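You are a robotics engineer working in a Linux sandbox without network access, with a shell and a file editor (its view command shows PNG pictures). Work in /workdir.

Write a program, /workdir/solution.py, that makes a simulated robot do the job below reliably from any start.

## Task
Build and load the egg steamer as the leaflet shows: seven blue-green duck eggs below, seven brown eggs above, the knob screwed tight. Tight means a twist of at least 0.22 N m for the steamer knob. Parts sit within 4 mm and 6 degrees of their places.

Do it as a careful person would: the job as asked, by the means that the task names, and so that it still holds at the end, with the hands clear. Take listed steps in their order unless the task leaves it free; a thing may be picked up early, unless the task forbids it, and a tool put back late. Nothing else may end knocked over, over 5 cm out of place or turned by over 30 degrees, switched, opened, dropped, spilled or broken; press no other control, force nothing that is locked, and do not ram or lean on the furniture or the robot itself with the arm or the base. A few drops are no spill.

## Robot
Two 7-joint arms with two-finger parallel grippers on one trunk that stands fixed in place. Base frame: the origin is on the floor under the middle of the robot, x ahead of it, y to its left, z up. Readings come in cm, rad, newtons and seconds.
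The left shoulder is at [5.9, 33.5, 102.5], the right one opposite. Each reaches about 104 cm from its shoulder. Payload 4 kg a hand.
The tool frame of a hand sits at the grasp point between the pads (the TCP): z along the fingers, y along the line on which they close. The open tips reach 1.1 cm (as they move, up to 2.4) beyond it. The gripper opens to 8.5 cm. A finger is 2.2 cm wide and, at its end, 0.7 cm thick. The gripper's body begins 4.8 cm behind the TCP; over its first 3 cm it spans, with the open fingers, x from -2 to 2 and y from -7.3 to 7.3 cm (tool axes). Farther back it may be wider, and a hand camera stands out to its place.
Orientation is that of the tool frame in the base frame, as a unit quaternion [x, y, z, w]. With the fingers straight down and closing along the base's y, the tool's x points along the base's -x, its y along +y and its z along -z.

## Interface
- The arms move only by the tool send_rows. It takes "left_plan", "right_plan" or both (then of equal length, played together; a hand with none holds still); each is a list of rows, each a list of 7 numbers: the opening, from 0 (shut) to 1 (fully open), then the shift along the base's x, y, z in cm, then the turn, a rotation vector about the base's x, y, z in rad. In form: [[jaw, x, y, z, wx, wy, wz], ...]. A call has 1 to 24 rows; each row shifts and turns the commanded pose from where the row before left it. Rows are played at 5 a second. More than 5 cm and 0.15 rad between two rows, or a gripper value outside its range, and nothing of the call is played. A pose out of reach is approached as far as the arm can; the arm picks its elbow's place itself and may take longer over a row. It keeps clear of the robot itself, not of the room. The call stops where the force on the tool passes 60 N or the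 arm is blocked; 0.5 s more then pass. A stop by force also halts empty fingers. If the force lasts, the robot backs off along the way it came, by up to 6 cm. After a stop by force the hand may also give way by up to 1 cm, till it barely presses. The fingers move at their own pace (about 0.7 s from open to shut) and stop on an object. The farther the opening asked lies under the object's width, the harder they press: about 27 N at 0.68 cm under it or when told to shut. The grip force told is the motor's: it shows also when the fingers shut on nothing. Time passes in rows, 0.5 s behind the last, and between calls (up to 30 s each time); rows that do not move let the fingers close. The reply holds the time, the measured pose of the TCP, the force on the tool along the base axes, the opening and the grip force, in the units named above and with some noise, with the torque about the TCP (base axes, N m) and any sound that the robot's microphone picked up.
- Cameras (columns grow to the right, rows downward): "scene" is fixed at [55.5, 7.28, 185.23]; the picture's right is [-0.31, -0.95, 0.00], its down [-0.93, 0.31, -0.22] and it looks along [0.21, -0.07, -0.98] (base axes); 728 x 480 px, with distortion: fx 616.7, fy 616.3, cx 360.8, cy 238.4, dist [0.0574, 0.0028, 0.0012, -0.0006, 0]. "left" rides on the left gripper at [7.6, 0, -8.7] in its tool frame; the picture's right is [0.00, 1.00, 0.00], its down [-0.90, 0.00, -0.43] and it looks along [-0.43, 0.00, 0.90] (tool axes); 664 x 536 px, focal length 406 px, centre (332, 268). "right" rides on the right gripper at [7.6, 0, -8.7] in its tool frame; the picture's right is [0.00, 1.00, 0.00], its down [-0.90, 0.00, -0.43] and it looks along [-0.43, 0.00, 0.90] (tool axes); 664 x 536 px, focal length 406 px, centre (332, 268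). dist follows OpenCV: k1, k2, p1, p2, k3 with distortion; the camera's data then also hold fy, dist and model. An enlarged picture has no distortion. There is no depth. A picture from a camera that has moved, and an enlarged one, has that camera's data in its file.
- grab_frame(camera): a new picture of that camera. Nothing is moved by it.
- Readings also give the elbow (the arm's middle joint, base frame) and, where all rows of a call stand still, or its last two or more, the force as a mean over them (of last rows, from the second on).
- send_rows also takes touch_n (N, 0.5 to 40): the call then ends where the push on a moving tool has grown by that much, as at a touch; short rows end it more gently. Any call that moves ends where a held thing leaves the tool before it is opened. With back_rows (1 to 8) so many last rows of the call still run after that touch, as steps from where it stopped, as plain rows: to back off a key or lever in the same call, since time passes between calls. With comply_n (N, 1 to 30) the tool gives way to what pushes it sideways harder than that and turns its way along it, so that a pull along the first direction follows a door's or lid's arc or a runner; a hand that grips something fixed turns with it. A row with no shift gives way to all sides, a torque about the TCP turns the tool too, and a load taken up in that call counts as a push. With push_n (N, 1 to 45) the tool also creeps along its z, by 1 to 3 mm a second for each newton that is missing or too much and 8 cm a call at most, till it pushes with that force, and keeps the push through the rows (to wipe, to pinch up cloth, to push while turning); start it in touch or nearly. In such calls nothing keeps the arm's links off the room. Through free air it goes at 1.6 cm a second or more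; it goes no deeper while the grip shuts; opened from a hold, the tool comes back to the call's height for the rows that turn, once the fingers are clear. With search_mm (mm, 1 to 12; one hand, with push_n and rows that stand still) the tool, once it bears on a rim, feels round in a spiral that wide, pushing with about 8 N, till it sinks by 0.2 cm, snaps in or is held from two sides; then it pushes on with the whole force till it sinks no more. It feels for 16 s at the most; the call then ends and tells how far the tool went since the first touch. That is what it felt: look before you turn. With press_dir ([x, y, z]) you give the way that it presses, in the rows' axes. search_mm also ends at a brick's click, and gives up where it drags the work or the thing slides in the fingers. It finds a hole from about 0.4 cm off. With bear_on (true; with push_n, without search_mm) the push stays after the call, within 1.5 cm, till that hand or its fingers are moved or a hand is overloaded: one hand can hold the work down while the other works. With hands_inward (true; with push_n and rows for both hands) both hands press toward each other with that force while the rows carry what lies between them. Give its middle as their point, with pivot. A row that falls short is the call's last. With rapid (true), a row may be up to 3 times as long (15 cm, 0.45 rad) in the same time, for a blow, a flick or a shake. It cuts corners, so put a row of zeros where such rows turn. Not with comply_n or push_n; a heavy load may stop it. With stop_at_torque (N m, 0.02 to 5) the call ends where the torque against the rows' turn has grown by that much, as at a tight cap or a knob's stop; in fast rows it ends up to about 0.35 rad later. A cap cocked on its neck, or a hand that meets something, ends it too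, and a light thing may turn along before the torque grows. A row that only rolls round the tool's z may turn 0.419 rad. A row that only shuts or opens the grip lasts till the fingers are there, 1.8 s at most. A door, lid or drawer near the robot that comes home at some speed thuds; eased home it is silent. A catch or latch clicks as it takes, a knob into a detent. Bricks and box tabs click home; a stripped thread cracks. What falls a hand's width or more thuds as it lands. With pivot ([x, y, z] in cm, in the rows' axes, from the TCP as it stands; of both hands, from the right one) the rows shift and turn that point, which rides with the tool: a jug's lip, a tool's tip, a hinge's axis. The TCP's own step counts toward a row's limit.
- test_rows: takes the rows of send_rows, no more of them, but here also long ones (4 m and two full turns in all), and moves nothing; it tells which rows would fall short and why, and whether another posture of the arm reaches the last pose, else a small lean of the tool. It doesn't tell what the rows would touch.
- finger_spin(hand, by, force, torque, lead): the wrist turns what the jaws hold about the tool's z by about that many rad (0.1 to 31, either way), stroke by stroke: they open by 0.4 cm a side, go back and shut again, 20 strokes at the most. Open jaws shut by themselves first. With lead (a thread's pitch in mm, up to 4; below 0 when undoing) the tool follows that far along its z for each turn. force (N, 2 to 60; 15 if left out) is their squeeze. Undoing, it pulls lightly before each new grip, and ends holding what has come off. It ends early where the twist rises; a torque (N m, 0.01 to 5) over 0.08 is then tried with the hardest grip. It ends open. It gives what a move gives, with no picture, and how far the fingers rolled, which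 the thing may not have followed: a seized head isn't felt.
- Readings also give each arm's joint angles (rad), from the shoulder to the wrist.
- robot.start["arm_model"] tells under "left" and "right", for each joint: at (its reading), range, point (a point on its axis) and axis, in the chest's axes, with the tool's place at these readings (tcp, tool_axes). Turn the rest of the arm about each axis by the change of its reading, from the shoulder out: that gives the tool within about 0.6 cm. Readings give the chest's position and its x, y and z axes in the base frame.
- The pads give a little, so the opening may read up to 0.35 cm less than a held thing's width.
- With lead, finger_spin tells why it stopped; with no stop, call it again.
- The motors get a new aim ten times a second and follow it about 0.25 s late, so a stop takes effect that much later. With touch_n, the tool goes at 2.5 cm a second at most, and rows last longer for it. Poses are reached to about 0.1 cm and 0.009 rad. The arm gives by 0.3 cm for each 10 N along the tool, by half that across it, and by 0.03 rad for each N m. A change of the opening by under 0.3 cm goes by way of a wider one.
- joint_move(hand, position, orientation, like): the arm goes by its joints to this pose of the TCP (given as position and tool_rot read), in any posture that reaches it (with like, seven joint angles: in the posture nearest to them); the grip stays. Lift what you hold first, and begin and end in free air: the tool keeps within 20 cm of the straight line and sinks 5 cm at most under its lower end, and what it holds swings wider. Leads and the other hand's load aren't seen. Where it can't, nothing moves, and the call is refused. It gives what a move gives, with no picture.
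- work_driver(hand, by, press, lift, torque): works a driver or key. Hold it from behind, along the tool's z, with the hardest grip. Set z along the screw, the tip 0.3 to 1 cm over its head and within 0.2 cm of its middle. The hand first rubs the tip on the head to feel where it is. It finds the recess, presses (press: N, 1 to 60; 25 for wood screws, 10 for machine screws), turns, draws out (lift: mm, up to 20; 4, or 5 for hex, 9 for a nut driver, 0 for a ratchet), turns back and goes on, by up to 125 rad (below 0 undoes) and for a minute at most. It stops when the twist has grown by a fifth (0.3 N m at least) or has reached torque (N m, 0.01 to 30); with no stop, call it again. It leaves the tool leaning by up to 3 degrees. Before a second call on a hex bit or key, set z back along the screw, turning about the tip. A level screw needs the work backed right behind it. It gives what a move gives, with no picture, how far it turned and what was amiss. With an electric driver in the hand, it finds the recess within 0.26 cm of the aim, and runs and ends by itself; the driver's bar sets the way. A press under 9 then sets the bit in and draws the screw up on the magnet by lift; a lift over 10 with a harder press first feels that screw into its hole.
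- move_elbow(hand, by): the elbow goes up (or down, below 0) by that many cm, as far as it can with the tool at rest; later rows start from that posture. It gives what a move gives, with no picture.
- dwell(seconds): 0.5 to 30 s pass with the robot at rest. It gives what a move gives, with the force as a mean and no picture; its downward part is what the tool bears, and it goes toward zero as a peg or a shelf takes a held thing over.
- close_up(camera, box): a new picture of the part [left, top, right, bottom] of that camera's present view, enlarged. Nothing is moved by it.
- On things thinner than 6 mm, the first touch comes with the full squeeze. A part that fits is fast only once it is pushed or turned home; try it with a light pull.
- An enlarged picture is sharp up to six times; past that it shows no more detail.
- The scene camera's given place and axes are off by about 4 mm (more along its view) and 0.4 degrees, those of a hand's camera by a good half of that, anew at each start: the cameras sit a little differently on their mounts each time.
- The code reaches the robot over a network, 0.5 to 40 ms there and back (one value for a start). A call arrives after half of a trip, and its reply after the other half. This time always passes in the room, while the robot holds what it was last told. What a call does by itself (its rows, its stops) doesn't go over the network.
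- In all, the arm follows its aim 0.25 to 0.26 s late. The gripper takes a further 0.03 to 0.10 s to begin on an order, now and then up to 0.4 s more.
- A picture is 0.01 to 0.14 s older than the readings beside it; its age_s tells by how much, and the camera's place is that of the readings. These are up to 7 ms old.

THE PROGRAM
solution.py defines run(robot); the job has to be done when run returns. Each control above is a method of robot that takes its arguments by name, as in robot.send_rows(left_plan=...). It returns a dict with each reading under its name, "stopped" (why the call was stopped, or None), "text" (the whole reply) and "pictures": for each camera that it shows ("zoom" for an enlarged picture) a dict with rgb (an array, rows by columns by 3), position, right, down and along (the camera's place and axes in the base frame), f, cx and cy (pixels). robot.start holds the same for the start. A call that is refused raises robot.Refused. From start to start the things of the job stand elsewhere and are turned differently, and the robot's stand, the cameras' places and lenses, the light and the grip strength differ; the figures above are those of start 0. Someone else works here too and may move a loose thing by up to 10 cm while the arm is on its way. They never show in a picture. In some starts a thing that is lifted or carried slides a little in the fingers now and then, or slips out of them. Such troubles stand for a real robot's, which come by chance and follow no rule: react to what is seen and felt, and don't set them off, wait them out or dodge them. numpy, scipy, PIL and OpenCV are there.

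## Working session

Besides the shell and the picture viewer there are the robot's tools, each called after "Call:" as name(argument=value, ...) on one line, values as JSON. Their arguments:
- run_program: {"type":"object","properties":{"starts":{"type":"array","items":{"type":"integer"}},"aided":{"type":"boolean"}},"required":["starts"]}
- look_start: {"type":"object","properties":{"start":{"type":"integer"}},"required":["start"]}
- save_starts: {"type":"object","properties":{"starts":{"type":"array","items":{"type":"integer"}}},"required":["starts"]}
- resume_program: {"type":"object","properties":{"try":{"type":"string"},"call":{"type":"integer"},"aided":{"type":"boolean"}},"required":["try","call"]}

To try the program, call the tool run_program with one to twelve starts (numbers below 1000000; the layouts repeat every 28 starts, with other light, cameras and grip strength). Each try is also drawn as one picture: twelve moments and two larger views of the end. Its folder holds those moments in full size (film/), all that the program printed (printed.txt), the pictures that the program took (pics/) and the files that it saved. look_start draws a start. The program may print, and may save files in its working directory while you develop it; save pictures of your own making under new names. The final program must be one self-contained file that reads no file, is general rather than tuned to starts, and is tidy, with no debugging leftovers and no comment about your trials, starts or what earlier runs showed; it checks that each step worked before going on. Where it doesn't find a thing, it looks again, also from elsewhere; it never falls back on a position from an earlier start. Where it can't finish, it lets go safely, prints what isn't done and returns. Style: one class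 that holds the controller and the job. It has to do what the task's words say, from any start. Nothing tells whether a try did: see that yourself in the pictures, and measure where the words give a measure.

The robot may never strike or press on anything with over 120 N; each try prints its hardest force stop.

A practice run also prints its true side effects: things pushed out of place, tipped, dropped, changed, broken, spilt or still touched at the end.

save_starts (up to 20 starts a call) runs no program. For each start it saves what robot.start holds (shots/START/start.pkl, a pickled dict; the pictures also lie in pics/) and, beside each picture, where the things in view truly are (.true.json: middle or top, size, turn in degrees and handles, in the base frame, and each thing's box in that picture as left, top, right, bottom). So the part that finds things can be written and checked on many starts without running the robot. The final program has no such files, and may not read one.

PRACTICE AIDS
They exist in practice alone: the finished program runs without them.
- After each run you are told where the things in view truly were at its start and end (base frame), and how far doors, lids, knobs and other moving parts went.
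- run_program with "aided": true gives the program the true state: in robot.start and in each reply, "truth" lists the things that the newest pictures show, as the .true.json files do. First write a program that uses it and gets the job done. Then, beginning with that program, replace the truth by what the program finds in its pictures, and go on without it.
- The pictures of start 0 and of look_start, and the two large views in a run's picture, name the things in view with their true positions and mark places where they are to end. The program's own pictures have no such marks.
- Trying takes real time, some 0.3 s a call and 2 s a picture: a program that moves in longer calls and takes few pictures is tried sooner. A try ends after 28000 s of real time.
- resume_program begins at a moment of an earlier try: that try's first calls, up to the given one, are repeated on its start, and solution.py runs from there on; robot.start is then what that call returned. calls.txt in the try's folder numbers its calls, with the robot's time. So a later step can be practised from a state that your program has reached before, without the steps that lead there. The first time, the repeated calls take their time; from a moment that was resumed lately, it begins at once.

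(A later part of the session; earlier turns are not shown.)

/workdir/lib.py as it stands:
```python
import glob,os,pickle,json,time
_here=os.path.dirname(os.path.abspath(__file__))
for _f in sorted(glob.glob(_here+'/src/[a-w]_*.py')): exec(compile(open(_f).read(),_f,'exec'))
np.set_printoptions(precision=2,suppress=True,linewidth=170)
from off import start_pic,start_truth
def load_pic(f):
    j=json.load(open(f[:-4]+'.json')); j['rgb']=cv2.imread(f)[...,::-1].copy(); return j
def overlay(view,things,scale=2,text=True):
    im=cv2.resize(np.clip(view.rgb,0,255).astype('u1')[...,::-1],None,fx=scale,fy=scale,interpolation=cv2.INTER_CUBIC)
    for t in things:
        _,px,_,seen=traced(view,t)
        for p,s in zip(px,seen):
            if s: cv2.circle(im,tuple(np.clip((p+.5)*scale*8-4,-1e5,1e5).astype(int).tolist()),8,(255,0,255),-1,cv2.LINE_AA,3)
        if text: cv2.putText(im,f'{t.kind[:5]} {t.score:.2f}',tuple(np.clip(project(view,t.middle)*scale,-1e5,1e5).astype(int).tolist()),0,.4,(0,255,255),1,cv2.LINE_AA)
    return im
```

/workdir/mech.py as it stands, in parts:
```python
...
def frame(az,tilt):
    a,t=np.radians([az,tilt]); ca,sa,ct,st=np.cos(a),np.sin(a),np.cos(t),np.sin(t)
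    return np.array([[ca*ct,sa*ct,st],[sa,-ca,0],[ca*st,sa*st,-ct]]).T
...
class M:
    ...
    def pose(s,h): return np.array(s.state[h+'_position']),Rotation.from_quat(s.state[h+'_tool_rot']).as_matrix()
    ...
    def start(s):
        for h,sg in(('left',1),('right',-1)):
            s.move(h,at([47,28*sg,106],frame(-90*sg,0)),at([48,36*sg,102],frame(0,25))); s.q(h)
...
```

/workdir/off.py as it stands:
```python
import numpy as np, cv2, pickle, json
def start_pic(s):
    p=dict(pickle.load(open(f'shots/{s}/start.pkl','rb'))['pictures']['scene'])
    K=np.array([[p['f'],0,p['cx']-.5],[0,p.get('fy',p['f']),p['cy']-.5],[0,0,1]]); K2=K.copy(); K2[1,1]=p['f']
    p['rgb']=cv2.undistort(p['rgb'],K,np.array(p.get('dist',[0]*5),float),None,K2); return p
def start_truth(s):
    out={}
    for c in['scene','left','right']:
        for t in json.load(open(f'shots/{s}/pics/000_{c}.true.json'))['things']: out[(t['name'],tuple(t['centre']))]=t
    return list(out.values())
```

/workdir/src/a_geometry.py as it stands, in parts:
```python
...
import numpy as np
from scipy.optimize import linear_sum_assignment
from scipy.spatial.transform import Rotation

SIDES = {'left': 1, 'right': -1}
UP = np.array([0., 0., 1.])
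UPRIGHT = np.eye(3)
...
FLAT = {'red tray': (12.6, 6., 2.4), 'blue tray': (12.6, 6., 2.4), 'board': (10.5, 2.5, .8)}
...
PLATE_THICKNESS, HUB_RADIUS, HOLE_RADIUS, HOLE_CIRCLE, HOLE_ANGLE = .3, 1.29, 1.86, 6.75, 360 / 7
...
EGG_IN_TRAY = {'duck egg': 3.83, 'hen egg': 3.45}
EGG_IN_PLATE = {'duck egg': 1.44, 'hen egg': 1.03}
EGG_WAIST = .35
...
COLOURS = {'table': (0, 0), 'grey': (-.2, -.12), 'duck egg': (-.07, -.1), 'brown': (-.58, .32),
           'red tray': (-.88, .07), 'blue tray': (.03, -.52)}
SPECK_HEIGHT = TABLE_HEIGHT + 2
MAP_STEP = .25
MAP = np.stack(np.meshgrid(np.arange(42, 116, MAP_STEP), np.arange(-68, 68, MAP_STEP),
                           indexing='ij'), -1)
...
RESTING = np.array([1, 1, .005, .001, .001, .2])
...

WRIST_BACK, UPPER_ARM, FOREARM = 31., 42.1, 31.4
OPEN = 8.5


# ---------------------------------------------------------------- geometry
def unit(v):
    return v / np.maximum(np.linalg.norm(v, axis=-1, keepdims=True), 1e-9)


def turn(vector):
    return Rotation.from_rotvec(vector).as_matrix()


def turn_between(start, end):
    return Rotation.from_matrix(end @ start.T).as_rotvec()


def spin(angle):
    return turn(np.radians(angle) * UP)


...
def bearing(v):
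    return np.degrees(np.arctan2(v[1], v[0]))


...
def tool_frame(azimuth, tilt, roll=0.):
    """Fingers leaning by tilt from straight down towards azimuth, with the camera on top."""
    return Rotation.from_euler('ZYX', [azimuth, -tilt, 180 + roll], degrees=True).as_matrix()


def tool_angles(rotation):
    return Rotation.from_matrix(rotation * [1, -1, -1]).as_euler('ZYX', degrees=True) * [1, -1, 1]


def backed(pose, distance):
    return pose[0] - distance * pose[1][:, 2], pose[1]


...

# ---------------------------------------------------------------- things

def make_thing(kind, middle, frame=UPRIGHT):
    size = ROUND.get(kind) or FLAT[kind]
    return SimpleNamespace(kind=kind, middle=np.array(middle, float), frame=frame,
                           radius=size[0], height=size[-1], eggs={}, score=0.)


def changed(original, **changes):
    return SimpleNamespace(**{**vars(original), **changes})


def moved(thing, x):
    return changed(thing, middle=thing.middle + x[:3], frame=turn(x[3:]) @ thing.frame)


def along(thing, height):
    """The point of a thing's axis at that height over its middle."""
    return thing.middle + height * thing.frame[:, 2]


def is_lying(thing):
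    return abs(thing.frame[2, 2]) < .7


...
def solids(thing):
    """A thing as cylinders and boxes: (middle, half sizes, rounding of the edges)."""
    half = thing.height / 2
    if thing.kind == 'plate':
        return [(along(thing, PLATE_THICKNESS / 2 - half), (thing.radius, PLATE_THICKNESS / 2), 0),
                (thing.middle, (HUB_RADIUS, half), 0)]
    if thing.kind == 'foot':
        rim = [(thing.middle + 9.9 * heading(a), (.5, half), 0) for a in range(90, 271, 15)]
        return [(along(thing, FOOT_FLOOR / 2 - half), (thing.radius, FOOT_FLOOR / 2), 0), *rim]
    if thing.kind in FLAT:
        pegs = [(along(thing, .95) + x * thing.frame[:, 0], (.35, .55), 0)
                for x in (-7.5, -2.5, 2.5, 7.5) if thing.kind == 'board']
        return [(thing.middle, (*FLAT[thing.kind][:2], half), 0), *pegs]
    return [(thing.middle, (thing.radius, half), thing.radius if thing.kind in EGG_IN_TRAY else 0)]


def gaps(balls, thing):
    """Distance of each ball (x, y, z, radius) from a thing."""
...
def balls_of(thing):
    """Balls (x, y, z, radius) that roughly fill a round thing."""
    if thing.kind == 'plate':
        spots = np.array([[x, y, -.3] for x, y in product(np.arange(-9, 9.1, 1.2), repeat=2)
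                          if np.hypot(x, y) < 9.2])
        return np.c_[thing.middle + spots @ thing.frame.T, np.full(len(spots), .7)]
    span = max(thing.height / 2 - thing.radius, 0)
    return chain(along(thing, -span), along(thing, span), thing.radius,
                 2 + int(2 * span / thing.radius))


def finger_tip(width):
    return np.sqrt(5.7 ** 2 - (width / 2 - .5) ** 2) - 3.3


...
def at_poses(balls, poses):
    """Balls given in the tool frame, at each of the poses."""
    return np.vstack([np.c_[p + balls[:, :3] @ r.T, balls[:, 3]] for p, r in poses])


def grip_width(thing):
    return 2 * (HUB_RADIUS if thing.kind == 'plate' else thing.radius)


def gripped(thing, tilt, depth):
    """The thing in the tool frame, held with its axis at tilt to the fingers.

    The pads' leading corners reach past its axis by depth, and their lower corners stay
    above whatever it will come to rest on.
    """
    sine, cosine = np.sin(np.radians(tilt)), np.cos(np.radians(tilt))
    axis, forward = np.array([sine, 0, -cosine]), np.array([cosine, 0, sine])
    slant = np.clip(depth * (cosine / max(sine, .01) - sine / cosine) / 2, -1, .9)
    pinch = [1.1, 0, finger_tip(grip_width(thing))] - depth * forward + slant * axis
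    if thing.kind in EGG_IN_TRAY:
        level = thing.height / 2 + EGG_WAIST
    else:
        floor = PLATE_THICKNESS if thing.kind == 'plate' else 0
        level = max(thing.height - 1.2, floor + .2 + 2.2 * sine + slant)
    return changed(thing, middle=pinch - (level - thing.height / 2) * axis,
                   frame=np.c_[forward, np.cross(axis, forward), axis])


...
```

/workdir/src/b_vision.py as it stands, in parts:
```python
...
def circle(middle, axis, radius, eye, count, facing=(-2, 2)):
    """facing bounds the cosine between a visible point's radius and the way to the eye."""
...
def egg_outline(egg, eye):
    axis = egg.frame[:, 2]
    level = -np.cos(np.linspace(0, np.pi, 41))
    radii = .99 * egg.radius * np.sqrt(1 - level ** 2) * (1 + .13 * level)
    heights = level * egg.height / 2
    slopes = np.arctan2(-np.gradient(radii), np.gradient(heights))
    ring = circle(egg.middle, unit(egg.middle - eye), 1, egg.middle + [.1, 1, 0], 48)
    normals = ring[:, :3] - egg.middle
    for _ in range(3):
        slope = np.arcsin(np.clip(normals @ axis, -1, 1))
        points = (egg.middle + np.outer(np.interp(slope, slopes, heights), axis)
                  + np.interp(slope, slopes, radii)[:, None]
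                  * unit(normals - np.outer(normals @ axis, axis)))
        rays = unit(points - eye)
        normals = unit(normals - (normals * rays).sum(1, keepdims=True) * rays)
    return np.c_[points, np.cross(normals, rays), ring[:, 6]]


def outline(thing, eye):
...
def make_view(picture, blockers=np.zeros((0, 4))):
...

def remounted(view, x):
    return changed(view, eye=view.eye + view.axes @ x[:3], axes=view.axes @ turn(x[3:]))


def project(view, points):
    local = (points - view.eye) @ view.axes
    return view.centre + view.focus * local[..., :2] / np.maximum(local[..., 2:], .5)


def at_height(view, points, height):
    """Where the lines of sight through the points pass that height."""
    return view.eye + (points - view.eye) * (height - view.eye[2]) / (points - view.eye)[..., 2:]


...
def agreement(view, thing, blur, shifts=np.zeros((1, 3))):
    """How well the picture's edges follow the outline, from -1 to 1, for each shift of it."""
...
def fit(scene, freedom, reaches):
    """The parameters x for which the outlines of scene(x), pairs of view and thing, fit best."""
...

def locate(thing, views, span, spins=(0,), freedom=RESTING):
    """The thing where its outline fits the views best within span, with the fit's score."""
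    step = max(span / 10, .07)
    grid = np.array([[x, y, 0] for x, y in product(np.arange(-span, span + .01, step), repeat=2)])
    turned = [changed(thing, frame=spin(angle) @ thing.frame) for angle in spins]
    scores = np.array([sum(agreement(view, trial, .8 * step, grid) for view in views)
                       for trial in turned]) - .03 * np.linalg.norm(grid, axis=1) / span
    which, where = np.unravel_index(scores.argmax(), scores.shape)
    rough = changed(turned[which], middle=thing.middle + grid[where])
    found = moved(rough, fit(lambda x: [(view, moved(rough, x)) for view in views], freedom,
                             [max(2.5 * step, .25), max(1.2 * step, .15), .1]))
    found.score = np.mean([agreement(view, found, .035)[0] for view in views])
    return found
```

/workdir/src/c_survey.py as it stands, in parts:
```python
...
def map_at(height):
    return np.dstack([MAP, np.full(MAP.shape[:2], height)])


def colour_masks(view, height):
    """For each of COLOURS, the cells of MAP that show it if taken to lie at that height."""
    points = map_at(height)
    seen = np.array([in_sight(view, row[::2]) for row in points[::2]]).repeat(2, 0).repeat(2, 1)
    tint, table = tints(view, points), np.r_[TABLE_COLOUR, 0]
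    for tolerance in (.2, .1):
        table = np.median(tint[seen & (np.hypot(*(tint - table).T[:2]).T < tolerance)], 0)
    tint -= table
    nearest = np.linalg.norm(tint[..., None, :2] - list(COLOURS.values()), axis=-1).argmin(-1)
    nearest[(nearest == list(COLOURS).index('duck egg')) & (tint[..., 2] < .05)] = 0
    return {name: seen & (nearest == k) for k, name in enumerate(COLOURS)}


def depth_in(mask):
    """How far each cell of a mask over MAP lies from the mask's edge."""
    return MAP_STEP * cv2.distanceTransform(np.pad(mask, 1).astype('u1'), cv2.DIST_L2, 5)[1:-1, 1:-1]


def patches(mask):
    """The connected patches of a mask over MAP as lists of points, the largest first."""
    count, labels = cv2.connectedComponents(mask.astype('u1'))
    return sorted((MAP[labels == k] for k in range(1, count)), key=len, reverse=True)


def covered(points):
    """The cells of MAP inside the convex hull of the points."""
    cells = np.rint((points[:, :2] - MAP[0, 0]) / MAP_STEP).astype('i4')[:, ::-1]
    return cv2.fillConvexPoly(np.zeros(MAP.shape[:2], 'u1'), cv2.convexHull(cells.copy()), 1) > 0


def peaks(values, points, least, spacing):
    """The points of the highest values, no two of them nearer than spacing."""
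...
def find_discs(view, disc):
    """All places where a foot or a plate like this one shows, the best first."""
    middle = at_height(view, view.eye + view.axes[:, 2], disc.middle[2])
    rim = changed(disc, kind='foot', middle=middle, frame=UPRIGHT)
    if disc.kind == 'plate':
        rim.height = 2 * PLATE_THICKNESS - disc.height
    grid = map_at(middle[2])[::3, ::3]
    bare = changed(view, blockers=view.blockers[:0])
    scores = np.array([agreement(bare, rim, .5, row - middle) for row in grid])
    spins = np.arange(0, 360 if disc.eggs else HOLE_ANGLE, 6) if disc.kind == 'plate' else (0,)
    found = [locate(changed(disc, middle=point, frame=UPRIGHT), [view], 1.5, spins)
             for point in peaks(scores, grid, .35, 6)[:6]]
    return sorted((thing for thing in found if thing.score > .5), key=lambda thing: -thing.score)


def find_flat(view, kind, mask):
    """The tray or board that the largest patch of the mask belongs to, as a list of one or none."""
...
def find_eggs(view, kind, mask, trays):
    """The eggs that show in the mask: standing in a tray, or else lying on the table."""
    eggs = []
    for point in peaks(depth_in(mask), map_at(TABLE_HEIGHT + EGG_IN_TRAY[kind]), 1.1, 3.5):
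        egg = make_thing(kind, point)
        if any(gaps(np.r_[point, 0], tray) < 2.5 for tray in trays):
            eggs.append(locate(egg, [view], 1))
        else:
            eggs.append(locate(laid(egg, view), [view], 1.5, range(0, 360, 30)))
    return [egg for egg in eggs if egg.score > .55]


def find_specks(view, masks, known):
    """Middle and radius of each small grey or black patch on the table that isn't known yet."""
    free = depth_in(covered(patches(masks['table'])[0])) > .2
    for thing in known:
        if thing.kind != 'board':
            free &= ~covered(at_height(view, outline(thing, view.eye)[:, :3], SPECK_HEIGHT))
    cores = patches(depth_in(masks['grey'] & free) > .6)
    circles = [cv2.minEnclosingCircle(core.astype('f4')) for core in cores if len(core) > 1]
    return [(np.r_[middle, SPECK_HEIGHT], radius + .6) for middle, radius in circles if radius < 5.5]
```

```bash
cd /workdir; python3 - <<'EOF'
s=open('src/a_geometry.py').read()
def rep(a,b):
    global s
    assert s.count(a)==1,a
    s=s.replace(a,b)
rep("from scipy.optimize import linear_sum_assignment\n","")
rep("""SIDES = {""","""STEPS = ('short spacer', 'plate', *['duck egg'] * 7, 'long spacer', 'plate', *['hen egg'] * 7,
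         'sleeve', 'knob')
SIDES = {""")
rep("""WRIST_BACK, UPPER_ARM, FOREARM = 31., 42.1, 31.4
""","""WRIST_BACK, UPPER_ARM, FOREARM = 31., 42.1, 31.4
EASY_JOINTS = [0, .25, 0, 1.75, 0, 1, 0]
PARKED = {hand: np.array([38., 43 * side, 98]) for hand, side in SIDES.items()}
""")
rep("""# ---------------------------------------------------------------- things
""",'''def arch(start, end, lift, pull):
    """Poses from start to end on a way that bulges up by lift and towards the robot by pull."""
    first, last = tool_angles(start[1]), tool_angles(end[1])
    return [(start[0] + share * (end[0] - start[0]) + bulge * np.array([-pull, 0, lift]),
             tool_frame(*(first + share * (last - first))))
            for phase in np.linspace(0, np.pi, 25)[1:]
            for share, bulge in [((1 - np.cos(phase)) / 2, np.sin(phase))]]


def paced(path, step):
    """Poses along a path, at most step apart and closer together at both of its ends."""
    legs = [(b[0] - a[0], turn_between(a[1], b[1])) for a, b in zip(path, path[1:])]
    marks = np.cumsum([0] + [max(np.linalg.norm(shift) / step, 1e-6,
                                 np.linalg.norm(rotation) / min(.14, .07 * step))
                             for shift, rotation in legs])
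    pace = np.zeros(0)
    while pace.sum() < marks[-1]:
        k = np.arange(len(pace) + 1)
        pace = np.minimum(np.minimum(.5 + k / 2, .15 * 2. ** k[::-1]), 1)
    poses = []
    for place in np.interp(np.cumsum(pace) / pace.sum(), marks / marks[-1], range(len(path))):
        k = min(int(place), len(legs) - 1)
        poses.append((path[k][0] + (place - k) * legs[k][0],
                      turn((place - k) * legs[k][1]) @ path[k][1]))
    return poses


def strain(shoulder, pose):
    """Near 0 for a pose that is easy for the arm, 1 and more for one at its limits."""
    arm = backed(pose, WRIST_BACK)[0] - shoulder
    length = np.linalg.norm(arm)
    cosine = (FOREARM ** 2 + length ** 2 - UPPER_ARM ** 2) / (2 * FOREARM * length)
    forearm = turn(np.arccos(np.clip(cosine, -1, 1)) * unit(np.cross(UP, arm))) @ unit(arm)
    bend = np.degrees(np.arccos(np.clip(forearm @ pose[1][:, 2], -1, 1)))
    twist = tool_angles(pose[1])[0] - bearing(arm)
    return max(((length - 50) / 22.5) ** 6, (bend / 108) ** 4, (twist / 150) ** 2)


# ---------------------------------------------------------------- things
''')
rep('''    """Balls (x, y, z, radius) that roughly fill a round thing."""
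    if thing.kind == 'plate':
        spots = np.array([[x, y, -.3] for x, y in product(np.arange(-9, 9.1, 1.2), repeat=2)
                          if np.hypot(x, y) < 9.2])
        return np.c_[thing.middle + spots @ thing.frame.T, np.full(len(spots), .7)]
''','''    """Balls (x, y, z, radius) that roughly fill a thing."""
    if thing.radius > 9:
        radius = 1.2 if 'tray' in thing.kind else .7
        spots = np.array([[x, y, radius - thing.height / 2]
                          for x, y in product(np.arange(-12, 12.1, 1.2), repeat=2)])
        balls = np.c_[thing.middle + spots @ thing.frame.T, np.full(len(spots), radius)]
        flat = changed(thing, middle=along(thing, radius - thing.height / 2 + .5), height=1.)
        return balls[gaps(balls, flat) < .5 - radius]
''')
rep('''    pinch = [1.1, 0, finger_tip(grip_width(thing))] - depth * forward + slant * axis
    if thing.kind in EGG_IN_TRAY:
        level = thing.height / 2 + EGG_WAIST
    else:
        floor = PLATE_THICKNESS if thing.kind == 'plate' else 0
        level = max(thing.height - 1.2, floor + .2 + 2.2 * sine + slant)
''','''    if thing.kind in EGG_IN_TRAY:
        level = thing.height / 2 + EGG_WAIST
        slant = min(slant, EGG_WAIST + EGG_IN_PLATE[thing.kind] - .25 - 2.2 * sine)
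    else:
        floor = PLATE_THICKNESS if thing.kind == 'plate' else 0
        level = max(thing.height - 1.2, floor + .25 + 2.2 * sine + slant)
    pinch = [1.1, 0, finger_tip(grip_width(thing))] - depth * forward + slant * axis
''')
rep('''        flat = changed(thing, middle=along(thing, radius - thing.height / 2 + .5), height=1.)
        return balls[gaps(balls, flat) < .5 - radius]
''','''        if thing.kind in FLAT:
            return balls[(np.abs(spots) < np.array(FLAT[thing.kind]) - [.5, .5, 0]).all(1)]
        return balls[np.hypot(*spots.T[:2]) < thing.radius - .4]
''')
rep("radius = 1.2 if 'tray' in thing.kind else .7","radius = thing.height / 2 if thing.kind in FLAT else .7")
open('src/a_geometry.py','w').write(s)

s=open('src/b_vision.py').read()
rep('''    return np.c_[points, np.cross(normals, rays), ring[:, 6]]
''','''    above_seat = (points - egg.middle)[:, 2] > (-egg.height if is_lying(egg) else -1)
    return np.c_[points, np.cross(normals, rays), above_seat]
''')
rep('''def remounted(view, x):''','''def carried(view, pose):
    """A view given in the tool frame, with the tool at that pose."""
    return changed(view, eye=pose[0] + pose[1] @ view.eye, axes=pose[1] @ view.axes,
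                   blockers=at_poses(view.blockers, [pose]))


def remounted(view, x):''')
open('src/b_vision.py','w').write(s)

s=open('src/c_survey.py').read()
rep('''    rim = changed(disc, kind='foot', middle=middle, frame=UPRIGHT)
''','''    rim = changed(disc, kind='foot', middle=middle)
''')
rep('''    spins = np.arange(0, 360 if disc.eggs else HOLE_ANGLE, 6) if disc.kind == 'plate' else (0,)
    found = [locate(changed(disc, middle=point, frame=UPRIGHT), [view], 1.5, spins)
             for point in peaks(scores, grid, .35, 6)[:6]]
    return sorted((thing for thing in found if thing.score > .5), key=lambda thing: -thing.score)
''','''    spins = range(-24, 25, 6) if disc.kind == 'plate' else (0,)
    found = [locate(changed(disc, middle=point), view, 1.5, spins)
             for point in peaks(scores, grid, .35, 6)[:6]]
    return sorted((thing for thing in found if thing.score > .6), key=lambda thing: -thing.score)
''')
s=s.replace("[view]","view")
i=s.index('def find_specks')
s=s[:i]+'''def find_specks(view, masks, known):
    """The points where something small, grey or black shows that isn't among the known things."""
    table = patches(depth_in(masks['table']) > 2)
    free = depth_in(~covered(np.vstack(table))) < 2.2
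    for patch in patches(masks['grey'] & free):
        if len(patch) * MAP_STEP ** 2 > 330:
            free &= ~covered(patch)
    for thing in known:
        if thing.kind != 'board':
            shadow = covered(at_height(view, outline(thing, view.eye)[:, :3], SPECK_HEIGHT))
            free &= depth_in(~shadow) > .3
    share = cv2.GaussianBlur((masks['grey'] & free).astype('f4'), (0, 0), .6 / MAP_STEP)
    return peaks(share, map_at(SPECK_HEIGHT), .33, 1.9)


'''
open('src/c_survey.py','w').write(s)
s=open('src/b_vision.py').read()
i=s.index('def locate(')
s=s[:i]+'''def locate(thing, view, span, spins=(0,), freedom=RESTING):
    """The thing where its outline fits the view best within span, with the fit's score."""
    step = max(span / 10, .07)
    grid = np.array([[x, y, 0] for x, y in product(np.arange(-span, span + .01, step), repeat=2)])
    turned = [changed(thing, frame=spin(angle) @ thing.frame) for angle in spins]
    scores = (np.array([agreement(view, trial, .8 * step, grid) for trial in turned])
              - .03 * np.linalg.norm(grid, axis=1) / span)
    which, where = np.unravel_index(scores.argmax(), scores.shape)
    rough = changed(turned[which], middle=thing.middle + grid[where])
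    found = moved(rough, fit(lambda x: [(view, moved(rough, x))], freedom,
                             [max(2.5 * step, .25), max(1.2 * step, .15), .1]))
    found.score = agreement(view, found, .035)[0]
    return found


'''
open('src/b_vision.py','w').write(s)
EOF
cat > tmp/t_sur.py <<'EOF'
from lib import *
import sys
ims=[]
for s in range(7):
    t0=time.time()
    v=make_view(load_pic(sorted(glob.glob(f'runs/013_start{s}/pics/*zoom.png'))[0]))
    plates=find_discs(v,make_thing('plate',(0,0,75)))
    feet=find_discs(v,make_thing('foot',(0,0,74.7)))
    t1=time.time()
    m=colour_masks(v,SPECK_HEIGHT)
    trays=find_flat(v,'red tray',m['red tray'])+find_flat(v,'blue tray',m['blue tray'])
    board=find_flat(v,'board',colour_masks(v,74.8)['brown']&~np.any([covered(outline(t,v.eye)) for t in trays],0))
    me=colour_masks(v,77.6)
    eggs=find_eggs(v,'duck egg',me['duck egg'],trays)+find_eggs(v,'hen egg',me['brown'],trays)
    sp=find_specks(v,m,plates+feet+trays+eggs)
    print(s,'%.1f %.1f'%(t1-t0,time.time()-t1),'pl',np.array([p.score for p in plates]),'ft',np.array([p.score for p in feet]),'flat',np.array([p.score for p in trays+board]),'eggs',len(eggs),np.sort([e.score for e in eggs])[:3],'specks',np.array(sp)[:,:2].round().tolist())
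    im=overlay(v,plates+feet+trays+board+eggs,1,False)
    for p in sp: cv2.circle(im,tuple(project(v,p).astype(int).tolist()),8,(0,255,255),1)
    ims.append(im)
cv2.imwrite('tmp/m1.png',np.vstack([np.hstack(ims[k:k+3]) for k in range(0,6,3)]))
EOF
./py tmp/t_sur.py
```

```text
0 1.5 1.7 pl [0.97 0.96] ft [0.95] flat [0.86 0.78 0.9 ] eggs 14 [0.92 0.93 0.94] specks [[69.0, -4.0], [43.0, -52.0], [43.0, -50.0], [43.0, -48.0], [43.0, -46.0], [43.0, -44.0], [43.0, -42.0], [43.0, -40.0], [43.0, -38.0], [43.0, -36.0], [43.0, -34.0], [43.0, -32.0], [43.0, -30.0], [43.0, -28.0], [43.0, -26.0], [43.0, -24.0], [43.0, -22.0], [43.0, -20.0], [43.0, -18.0], [43.0, -16.0]]
1 1.3 1.7 pl [0.97 0.94] ft [0.9] flat [0.9  0.7  0.93] eggs 14 [0.89 0.9  0.91] specks [[54.0, 6.0], [72.0, -16.0], [43.0, -67.0], [43.0, -65.0], [45.0, -67.0], [43.0, -63.0], [43.0, -61.0], [43.0, -59.0], [43.0, -57.0], [43.0, -55.0], [43.0, -53.0], [43.0, -51.0], [43.0, -49.0], [43.0, -47.0], [43.0, -45.0], [43.0, -43.0], [43.0, -41.0], [43.0, -39.0], [43.0, -37.0], [43.0, -35.0]]
2 1.4 1.3 pl [0.93 0.92] ft [0.86] flat [0.86 0.7  0.87] eggs 15 [0.55 0.95 0.95] specks [[64.0, 5.0], [43.0, 66.0], [43.0, 64.0], [45.0, 67.0], [43.0, -14.0], [43.0, -12.0], [43.0, -10.0], [43.0, -8.0], [43.0, -6.0], [43.0, -4.0], [43.0, -2.0], [43.0, -0.0], [43.0, 2.0], [43.0, 4.0], [43.0, 6.0], [43.0, 8.0], [43.0, 10.0], [43.0, 12.0], [43.0, 14.0], [43.0, 16.0]]
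3 1.3 1.6 pl [0.97 0.96] ft [0.85] flat [0.89 0.76 0.91] eggs 15 [0.65 0.89 0.91] specks [[52.0, -6.0], [43.0, -67.0], [43.0, -65.0], [45.0, -67.0], [43.0, -63.0], [43.0, -61.0], [43.0, -59.0], [43.0, -57.0], [43.0, -55.0], [43.0, -53.0], [43.0, -51.0], [43.0, -49.0], [43.0, -47.0], [43.0, -45.0], [43.0, -43.0], [43.0, -41.0], [43.0, -39.0], [43.0, -37.0], [43.0, -35.0], [43.0, -33.0]]
4 1.4 1.5 pl [0.96 0.95] ft [0.72 0.6 ] flat [0.89 0.84 0.91] eggs 14 [0.94 0.95 0.95] specks [[54.0, 21.0], [43.0, -67.0], [43.0, 66.0], [62.0, 6.0], [115.0, -66.0], [43.0, -65.0], [43.0, 64.0], [45.0, -67.0], [45.0, 67.0], [115.0, -57.0], [43.0, -63.0], [43.0, -61.0], [43.0, -59.0], [43.0, -57.0], [43.0, -55.0], [43.0, -53.0], [43.0, -51.0], [43.0, -49.0], [43.0, -47.0], [43.0, -45.0]]
5 1.8 1.5 pl [0.93 0.92] ft [0.83] flat [0.84 0.77 0.84] eggs 14 [0.95 0.96 0.96] specks [[65.0, 8.0], [43.0, 66.0], [43.0, 64.0], [43.0, -28.0], [43.0, -26.0], [43.0, -24.0], [43.0, -22.0], [43.0, -20.0], [43.0, -18.0], [43.0, -16.0], [43.0, -14.0], [43.0, -12.0], [43.0, -10.0], [43.0, -8.0], [43.0, -6.0], [43.0, -4.0], [43.0, -2.0], [43.0, 0.0], [43.0, 2.0], [43.0, 4.0]]
6 1.4 1.2 pl [0.96 0.96] ft [0.88] flat [0.84 0.8  0.85] eggs 14 [0.9  0.92 0.92] specks [[58.0, 7.0], [43.0, -67.0], [43.0, 66.0], [62.0, -4.0], [43.0, -65.0], [43.0, 64.0], [45.0, -67.0], [45.0, 67.0], [115.0, -60.0], [43.0, -63.0], [43.0, -61.0], [43.0, -59.0], [43.0, -57.0], [43.0, -55.0], [43.0, -53.0], [43.0, -51.0], [43.0, -49.0], [43.0, -47.0], [43.0, -45.0], [43.0, -43.0]]
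```

```bash
cd /workdir; python3 - <<'EOF'
s=open('src/c_survey.py').read()
def rep(a,b):
    global s
    assert s.count(a)==1,a
    s=s.replace(a,b)
rep("cv2.distanceTransform(np.pad(mask, 1).astype('u1'), cv2.DIST_L2, 5)[1:-1, 1:-1]","cv2.distanceTransform(mask.astype('u1'), cv2.DIST_L2, 5)")
rep('''    table = patches(depth_in(masks['table']) > 2)
    free = depth_in(~covered(np.vstack(table))) < 2.2
''','''    free = depth_in(~covered(MAP[depth_in(masks['table']) > 2])) < 1.6
''')
rep("egg.score > .55","egg.score > .72")
open('src/c_survey.py','w').write(s)
EOF
./py tmp/t_sur.py
```

```text
0 1.9 1.2 pl [0.97 0.96] ft [0.95] flat [0.86 0.78 0.9 ] eggs 14 [0.92 0.93 0.94] specks [[69.0, -4.0], [65.0, 9.0], [67.0, -5.0], [70.0, -11.0], [70.0, -3.0], [59.0, 10.0], [68.0, -6.0], [70.0, -5.0], [67.0, -3.0]]
1 1.1 1.1 pl [0.97 0.94] ft [0.9] flat [0.9  0.7  0.93] eggs 14 [0.89 0.9  0.91] specks [[54.0, 6.0], [72.0, -16.0], [52.0, 5.0], [55.0, 8.0], [72.0, 20.0], [56.0, 5.0]]
2 1.2 1.1 pl [0.93 0.92] ft [0.86] flat [0.86 0.7  0.87] eggs 14 [0.95 0.95 0.95] specks [[64.0, 5.0], [58.0, -17.0], [58.0, 28.0], [69.0, 14.0], [94.0, -60.0], [92.0, -60.0], [102.0, -60.0], [64.0, 3.0], [90.0, -60.0], [88.0, -60.0], [104.0, -60.0], [64.0, 7.0], [56.0, 28.0], [60.0, 12.0]]
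3 1.2 1.2 pl [0.97 0.96] ft [0.85] flat [0.89 0.76 0.91] eggs 14 [0.89 0.91 0.92] specks [[52.0, -6.0], [59.0, -6.0], [54.0, -11.0], [69.0, 0.0], [56.0, 10.0], [56.0, -10.0], [61.0, -6.0], [61.0, -10.0]]
4 1.3 1.2 pl [0.96 0.95] ft [0.72 0.6 ] flat [0.89 0.84 0.91] eggs 14 [0.94 0.95 0.95] specks [[76.0, -57.0], [78.0, -57.0], [80.0, -58.0], [82.0, -57.0], [83.0, -59.0], [84.0, -57.0], [85.0, -59.0], [86.0, -58.0], [87.0, -60.0], [88.0, -58.0], [89.0, -60.0], [90.0, -57.0], [91.0, -59.0], [92.0, -61.0], [92.0, -57.0], [93.0, -60.0], [94.0, -62.0], [94.0, -58.0], [95.0, -60.0], [102.0, -64.0]]
5 1.2 1.1 pl [0.93 0.92] ft [0.83] flat [0.84 0.77 0.84] eggs 14 [0.95 0.96 0.96] specks [[65.0, 8.0], [61.0, 10.0], [56.0, 17.0], [95.0, -60.0], [66.0, 0.0], [97.0, -60.0], [99.0, -60.0], [101.0, -60.0], [103.0, -60.0], [63.0, 9.0], [60.0, 12.0]]
6 1.2 1.1 pl [0.96 0.96] ft [0.88] flat [0.84 0.8  0.85] eggs 14 [0.9  0.92 0.92] specks [[86.0, -60.0], [88.0, -61.0], [90.0, -61.0], [92.0, -60.0], [93.0, -62.0], [94.0, -60.0], [95.0, -62.0], [96.0, -61.0], [97.0, -63.0], [105.0, -65.0], [114.0, -60.0], [116.0, -61.0], [84.0, -60.0], [108.0, -68.0], [104.0, -63.0], [106.0, -66.0], [82.0, -60.0], [98.0, -60.0], [114.0, -62.0], [80.0, -60.0]]
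```

```bash
cd /workdir; python3 - <<'EOF'
s=open('src/c_survey.py').read()
def rep(a,b):
    global s
    assert s.count(a)==1,a
    s=s.replace(a,b)
rep('''    nearest[(nearest == list(COLOURS).index('duck egg')) & (tint[..., 2] < .05)] = 0
    return {name: seen & (nearest == k) for k, name in enumerate(COLOURS)}
''','''    masks = {name: seen & (nearest == k) for k, name in enumerate(COLOURS)}
    masks['table'] &= tint[..., 2] > -.55
    masks['duck egg'] &= tint[..., 2] > .05
    return masks
''')
open('src/c_survey.py','w').write(s)
EOF
./py tmp/t_sur.py
```

```text
0 1.4 1.2 pl [0.97 0.96] ft [0.95] flat [0.86 0.78 0.9 ] eggs 14 [0.92 0.93 0.94] specks [[69.0, -4.0], [65.0, 9.0], [67.0, -5.0], [70.0, -11.0], [70.0, -3.0], [59.0, 10.0], [68.0, -6.0], [70.0, -5.0], [67.0, -3.0]]
1 1.1 1.1 pl [0.97 0.94] ft [0.9] flat [0.9  0.7  0.93] eggs 14 [0.89 0.9  0.91] specks [[54.0, 6.0], [72.0, -16.0], [52.0, 5.0], [55.0, 8.0], [72.0, 20.0], [56.0, 5.0]]
2 1.2 1.0 pl [0.93 0.92] ft [0.86] flat [0.86 0.7  0.87] eggs 14 [0.95 0.95 0.95] specks [[64.0, 5.0], [58.0, -17.0], [58.0, 28.0], [69.0, 14.0], [64.0, 3.0], [64.0, 7.0], [60.0, 12.0]]
3 1.2 1.2 pl [0.97 0.96] ft [0.85] flat [0.89 0.76 0.91] eggs 14 [0.89 0.91 0.92] specks [[52.0, -6.0], [59.0, -6.0], [54.0, -11.0], [69.0, 0.0], [56.0, 10.0], [56.0, -10.0], [61.0, -6.0], [61.0, -10.0]]
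4 1.2 1.3 pl [0.96 0.95] ft [0.72 0.6 ] flat [0.89 0.84 0.91] eggs 14 [0.94 0.95 0.95] specks [[54.0, 21.0], [62.0, 6.0], [54.0, 16.0], [53.0, 8.0], [56.0, 16.0], [57.0, 21.0], [62.0, 4.0], [58.0, 7.0], [52.0, 16.0], [57.0, 14.0], [61.0, 22.0], [58.0, 2.0], [62.0, 8.0], [62.0, 2.0], [57.0, 19.0], [62.0, 11.0], [58.0, 9.0], [59.0, 22.0], [57.0, 12.0], [58.0, 5.0]]
5 1.2 1.1 pl [0.93 0.92] ft [0.83] flat [0.84 0.77 0.84] eggs 14 [0.95 0.96 0.96] specks [[65.0, 8.0], [61.0, 10.0], [56.0, 17.0], [66.0, 0.0], [63.0, 9.0], [60.0, 12.0]]
6 1.2 1.2 pl [0.96 0.96] ft [0.88] flat [0.84 0.8  0.85] eggs 14 [0.9  0.92 0.92] specks [[58.0, 7.0], [62.0, -4.0], [66.0, 4.0], [60.0, 7.0], [64.0, -4.0], [74.0, -13.0], [60.0, 9.0], [60.0, -2.0], [65.0, 3.0], [66.0, 6.0], [61.0, 16.0], [60.0, 5.0], [65.0, -3.0], [65.0, 8.0], [65.0, 1.0], [60.0, -0.0], [60.0, 3.0], [65.0, 10.0], [65.0, 15.0], [65.0, 12.0]]
```

```bash
cd /workdir; python3 - <<'EOF'
s=open('src/c_survey.py').read()
def rep(a,b):
    global s
    assert s.count(a)==1,a
    s=s.replace(a,b)
rep('''    masks['duck egg'] &= tint[..., 2] > .05
''','''    masks['duck egg'] &= tint[..., 2] > .05
    masks['grey'] &= (tint[..., 2] > .05) | (tint[..., 2] < -.4)
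''')
rep("return peaks(share, map_at(SPECK_HEIGHT), .33, 1.9)","return peaks(share, map_at(SPECK_HEIGHT), .25, 1.9)")
open('src/c_survey.py','w').write(s)
EOF
sed -i 's/^    return peaks(share/    if globals().get("DBG"): print(np.array([share[tuple(np.rint((p[:2]-MAP[0,0])\/MAP_STEP).astype(int))] for p in peaks(share, map_at(SPECK_HEIGHT), .25, 1.9)]))\n&/' src/c_survey.py; sed -i 's/^import sys/import sys,lib; lib.DBG=1/' tmp/t_sur.py; ./py tmp/t_sur.py | sed 's/.*specks//'; sed -i '/DBG/d' src/c_survey.py
```

```text
[0.93 0.6  0.6  0.58 0.55 0.52]
 [[69.0, -4.0], [70.0, -11.0], [68.0, -6.0], [65.0, 8.0], [60.0, 10.0], [68.0, -3.0]]
[0.87 0.87 0.62 0.39 0.39 0.3  0.29]
 [[72.0, -16.0], [54.0, 6.0], [52.0, 6.0], [56.0, 5.0], [55.0, 8.0], [72.0, -14.0], [72.0, 20.0]]
[0.86 0.72 0.57 0.52 0.5  0.31]
 [[64.0, 6.0], [58.0, -17.0], [69.0, 14.0], [58.0, 28.0], [64.0, 4.0], [63.0, 6.0]]
[0.78 0.72 0.72 0.62 0.38 0.33]
 [[59.0, -7.0], [53.0, -6.0], [69.0, 0.0], [54.0, -11.0], [52.0, -4.0], [51.0, -7.0]]
[0.78 0.71 0.59 0.42 0.41 0.36 0.36 0.34]
 [[54.0, 22.0], [61.0, 6.0], [54.0, 16.0], [55.0, 20.0], [53.0, 8.0], [53.0, 21.0], [56.0, 16.0], [52.0, 16.0]]
[0.9  0.75 0.58 0.54 0.41 0.29]
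 [[65.0, 9.0], [56.0, 17.0], [61.0, 10.0], [66.0, 0.0], [63.0, 10.0], [64.0, 8.0]]
[0.86 0.63 0.6  0.54 0.47 0.37]
 [[59.0, 7.0], [74.0, -13.0], [63.0, -4.0], [67.0, 4.0], [57.0, 8.0], [58.0, 6.0]]
```

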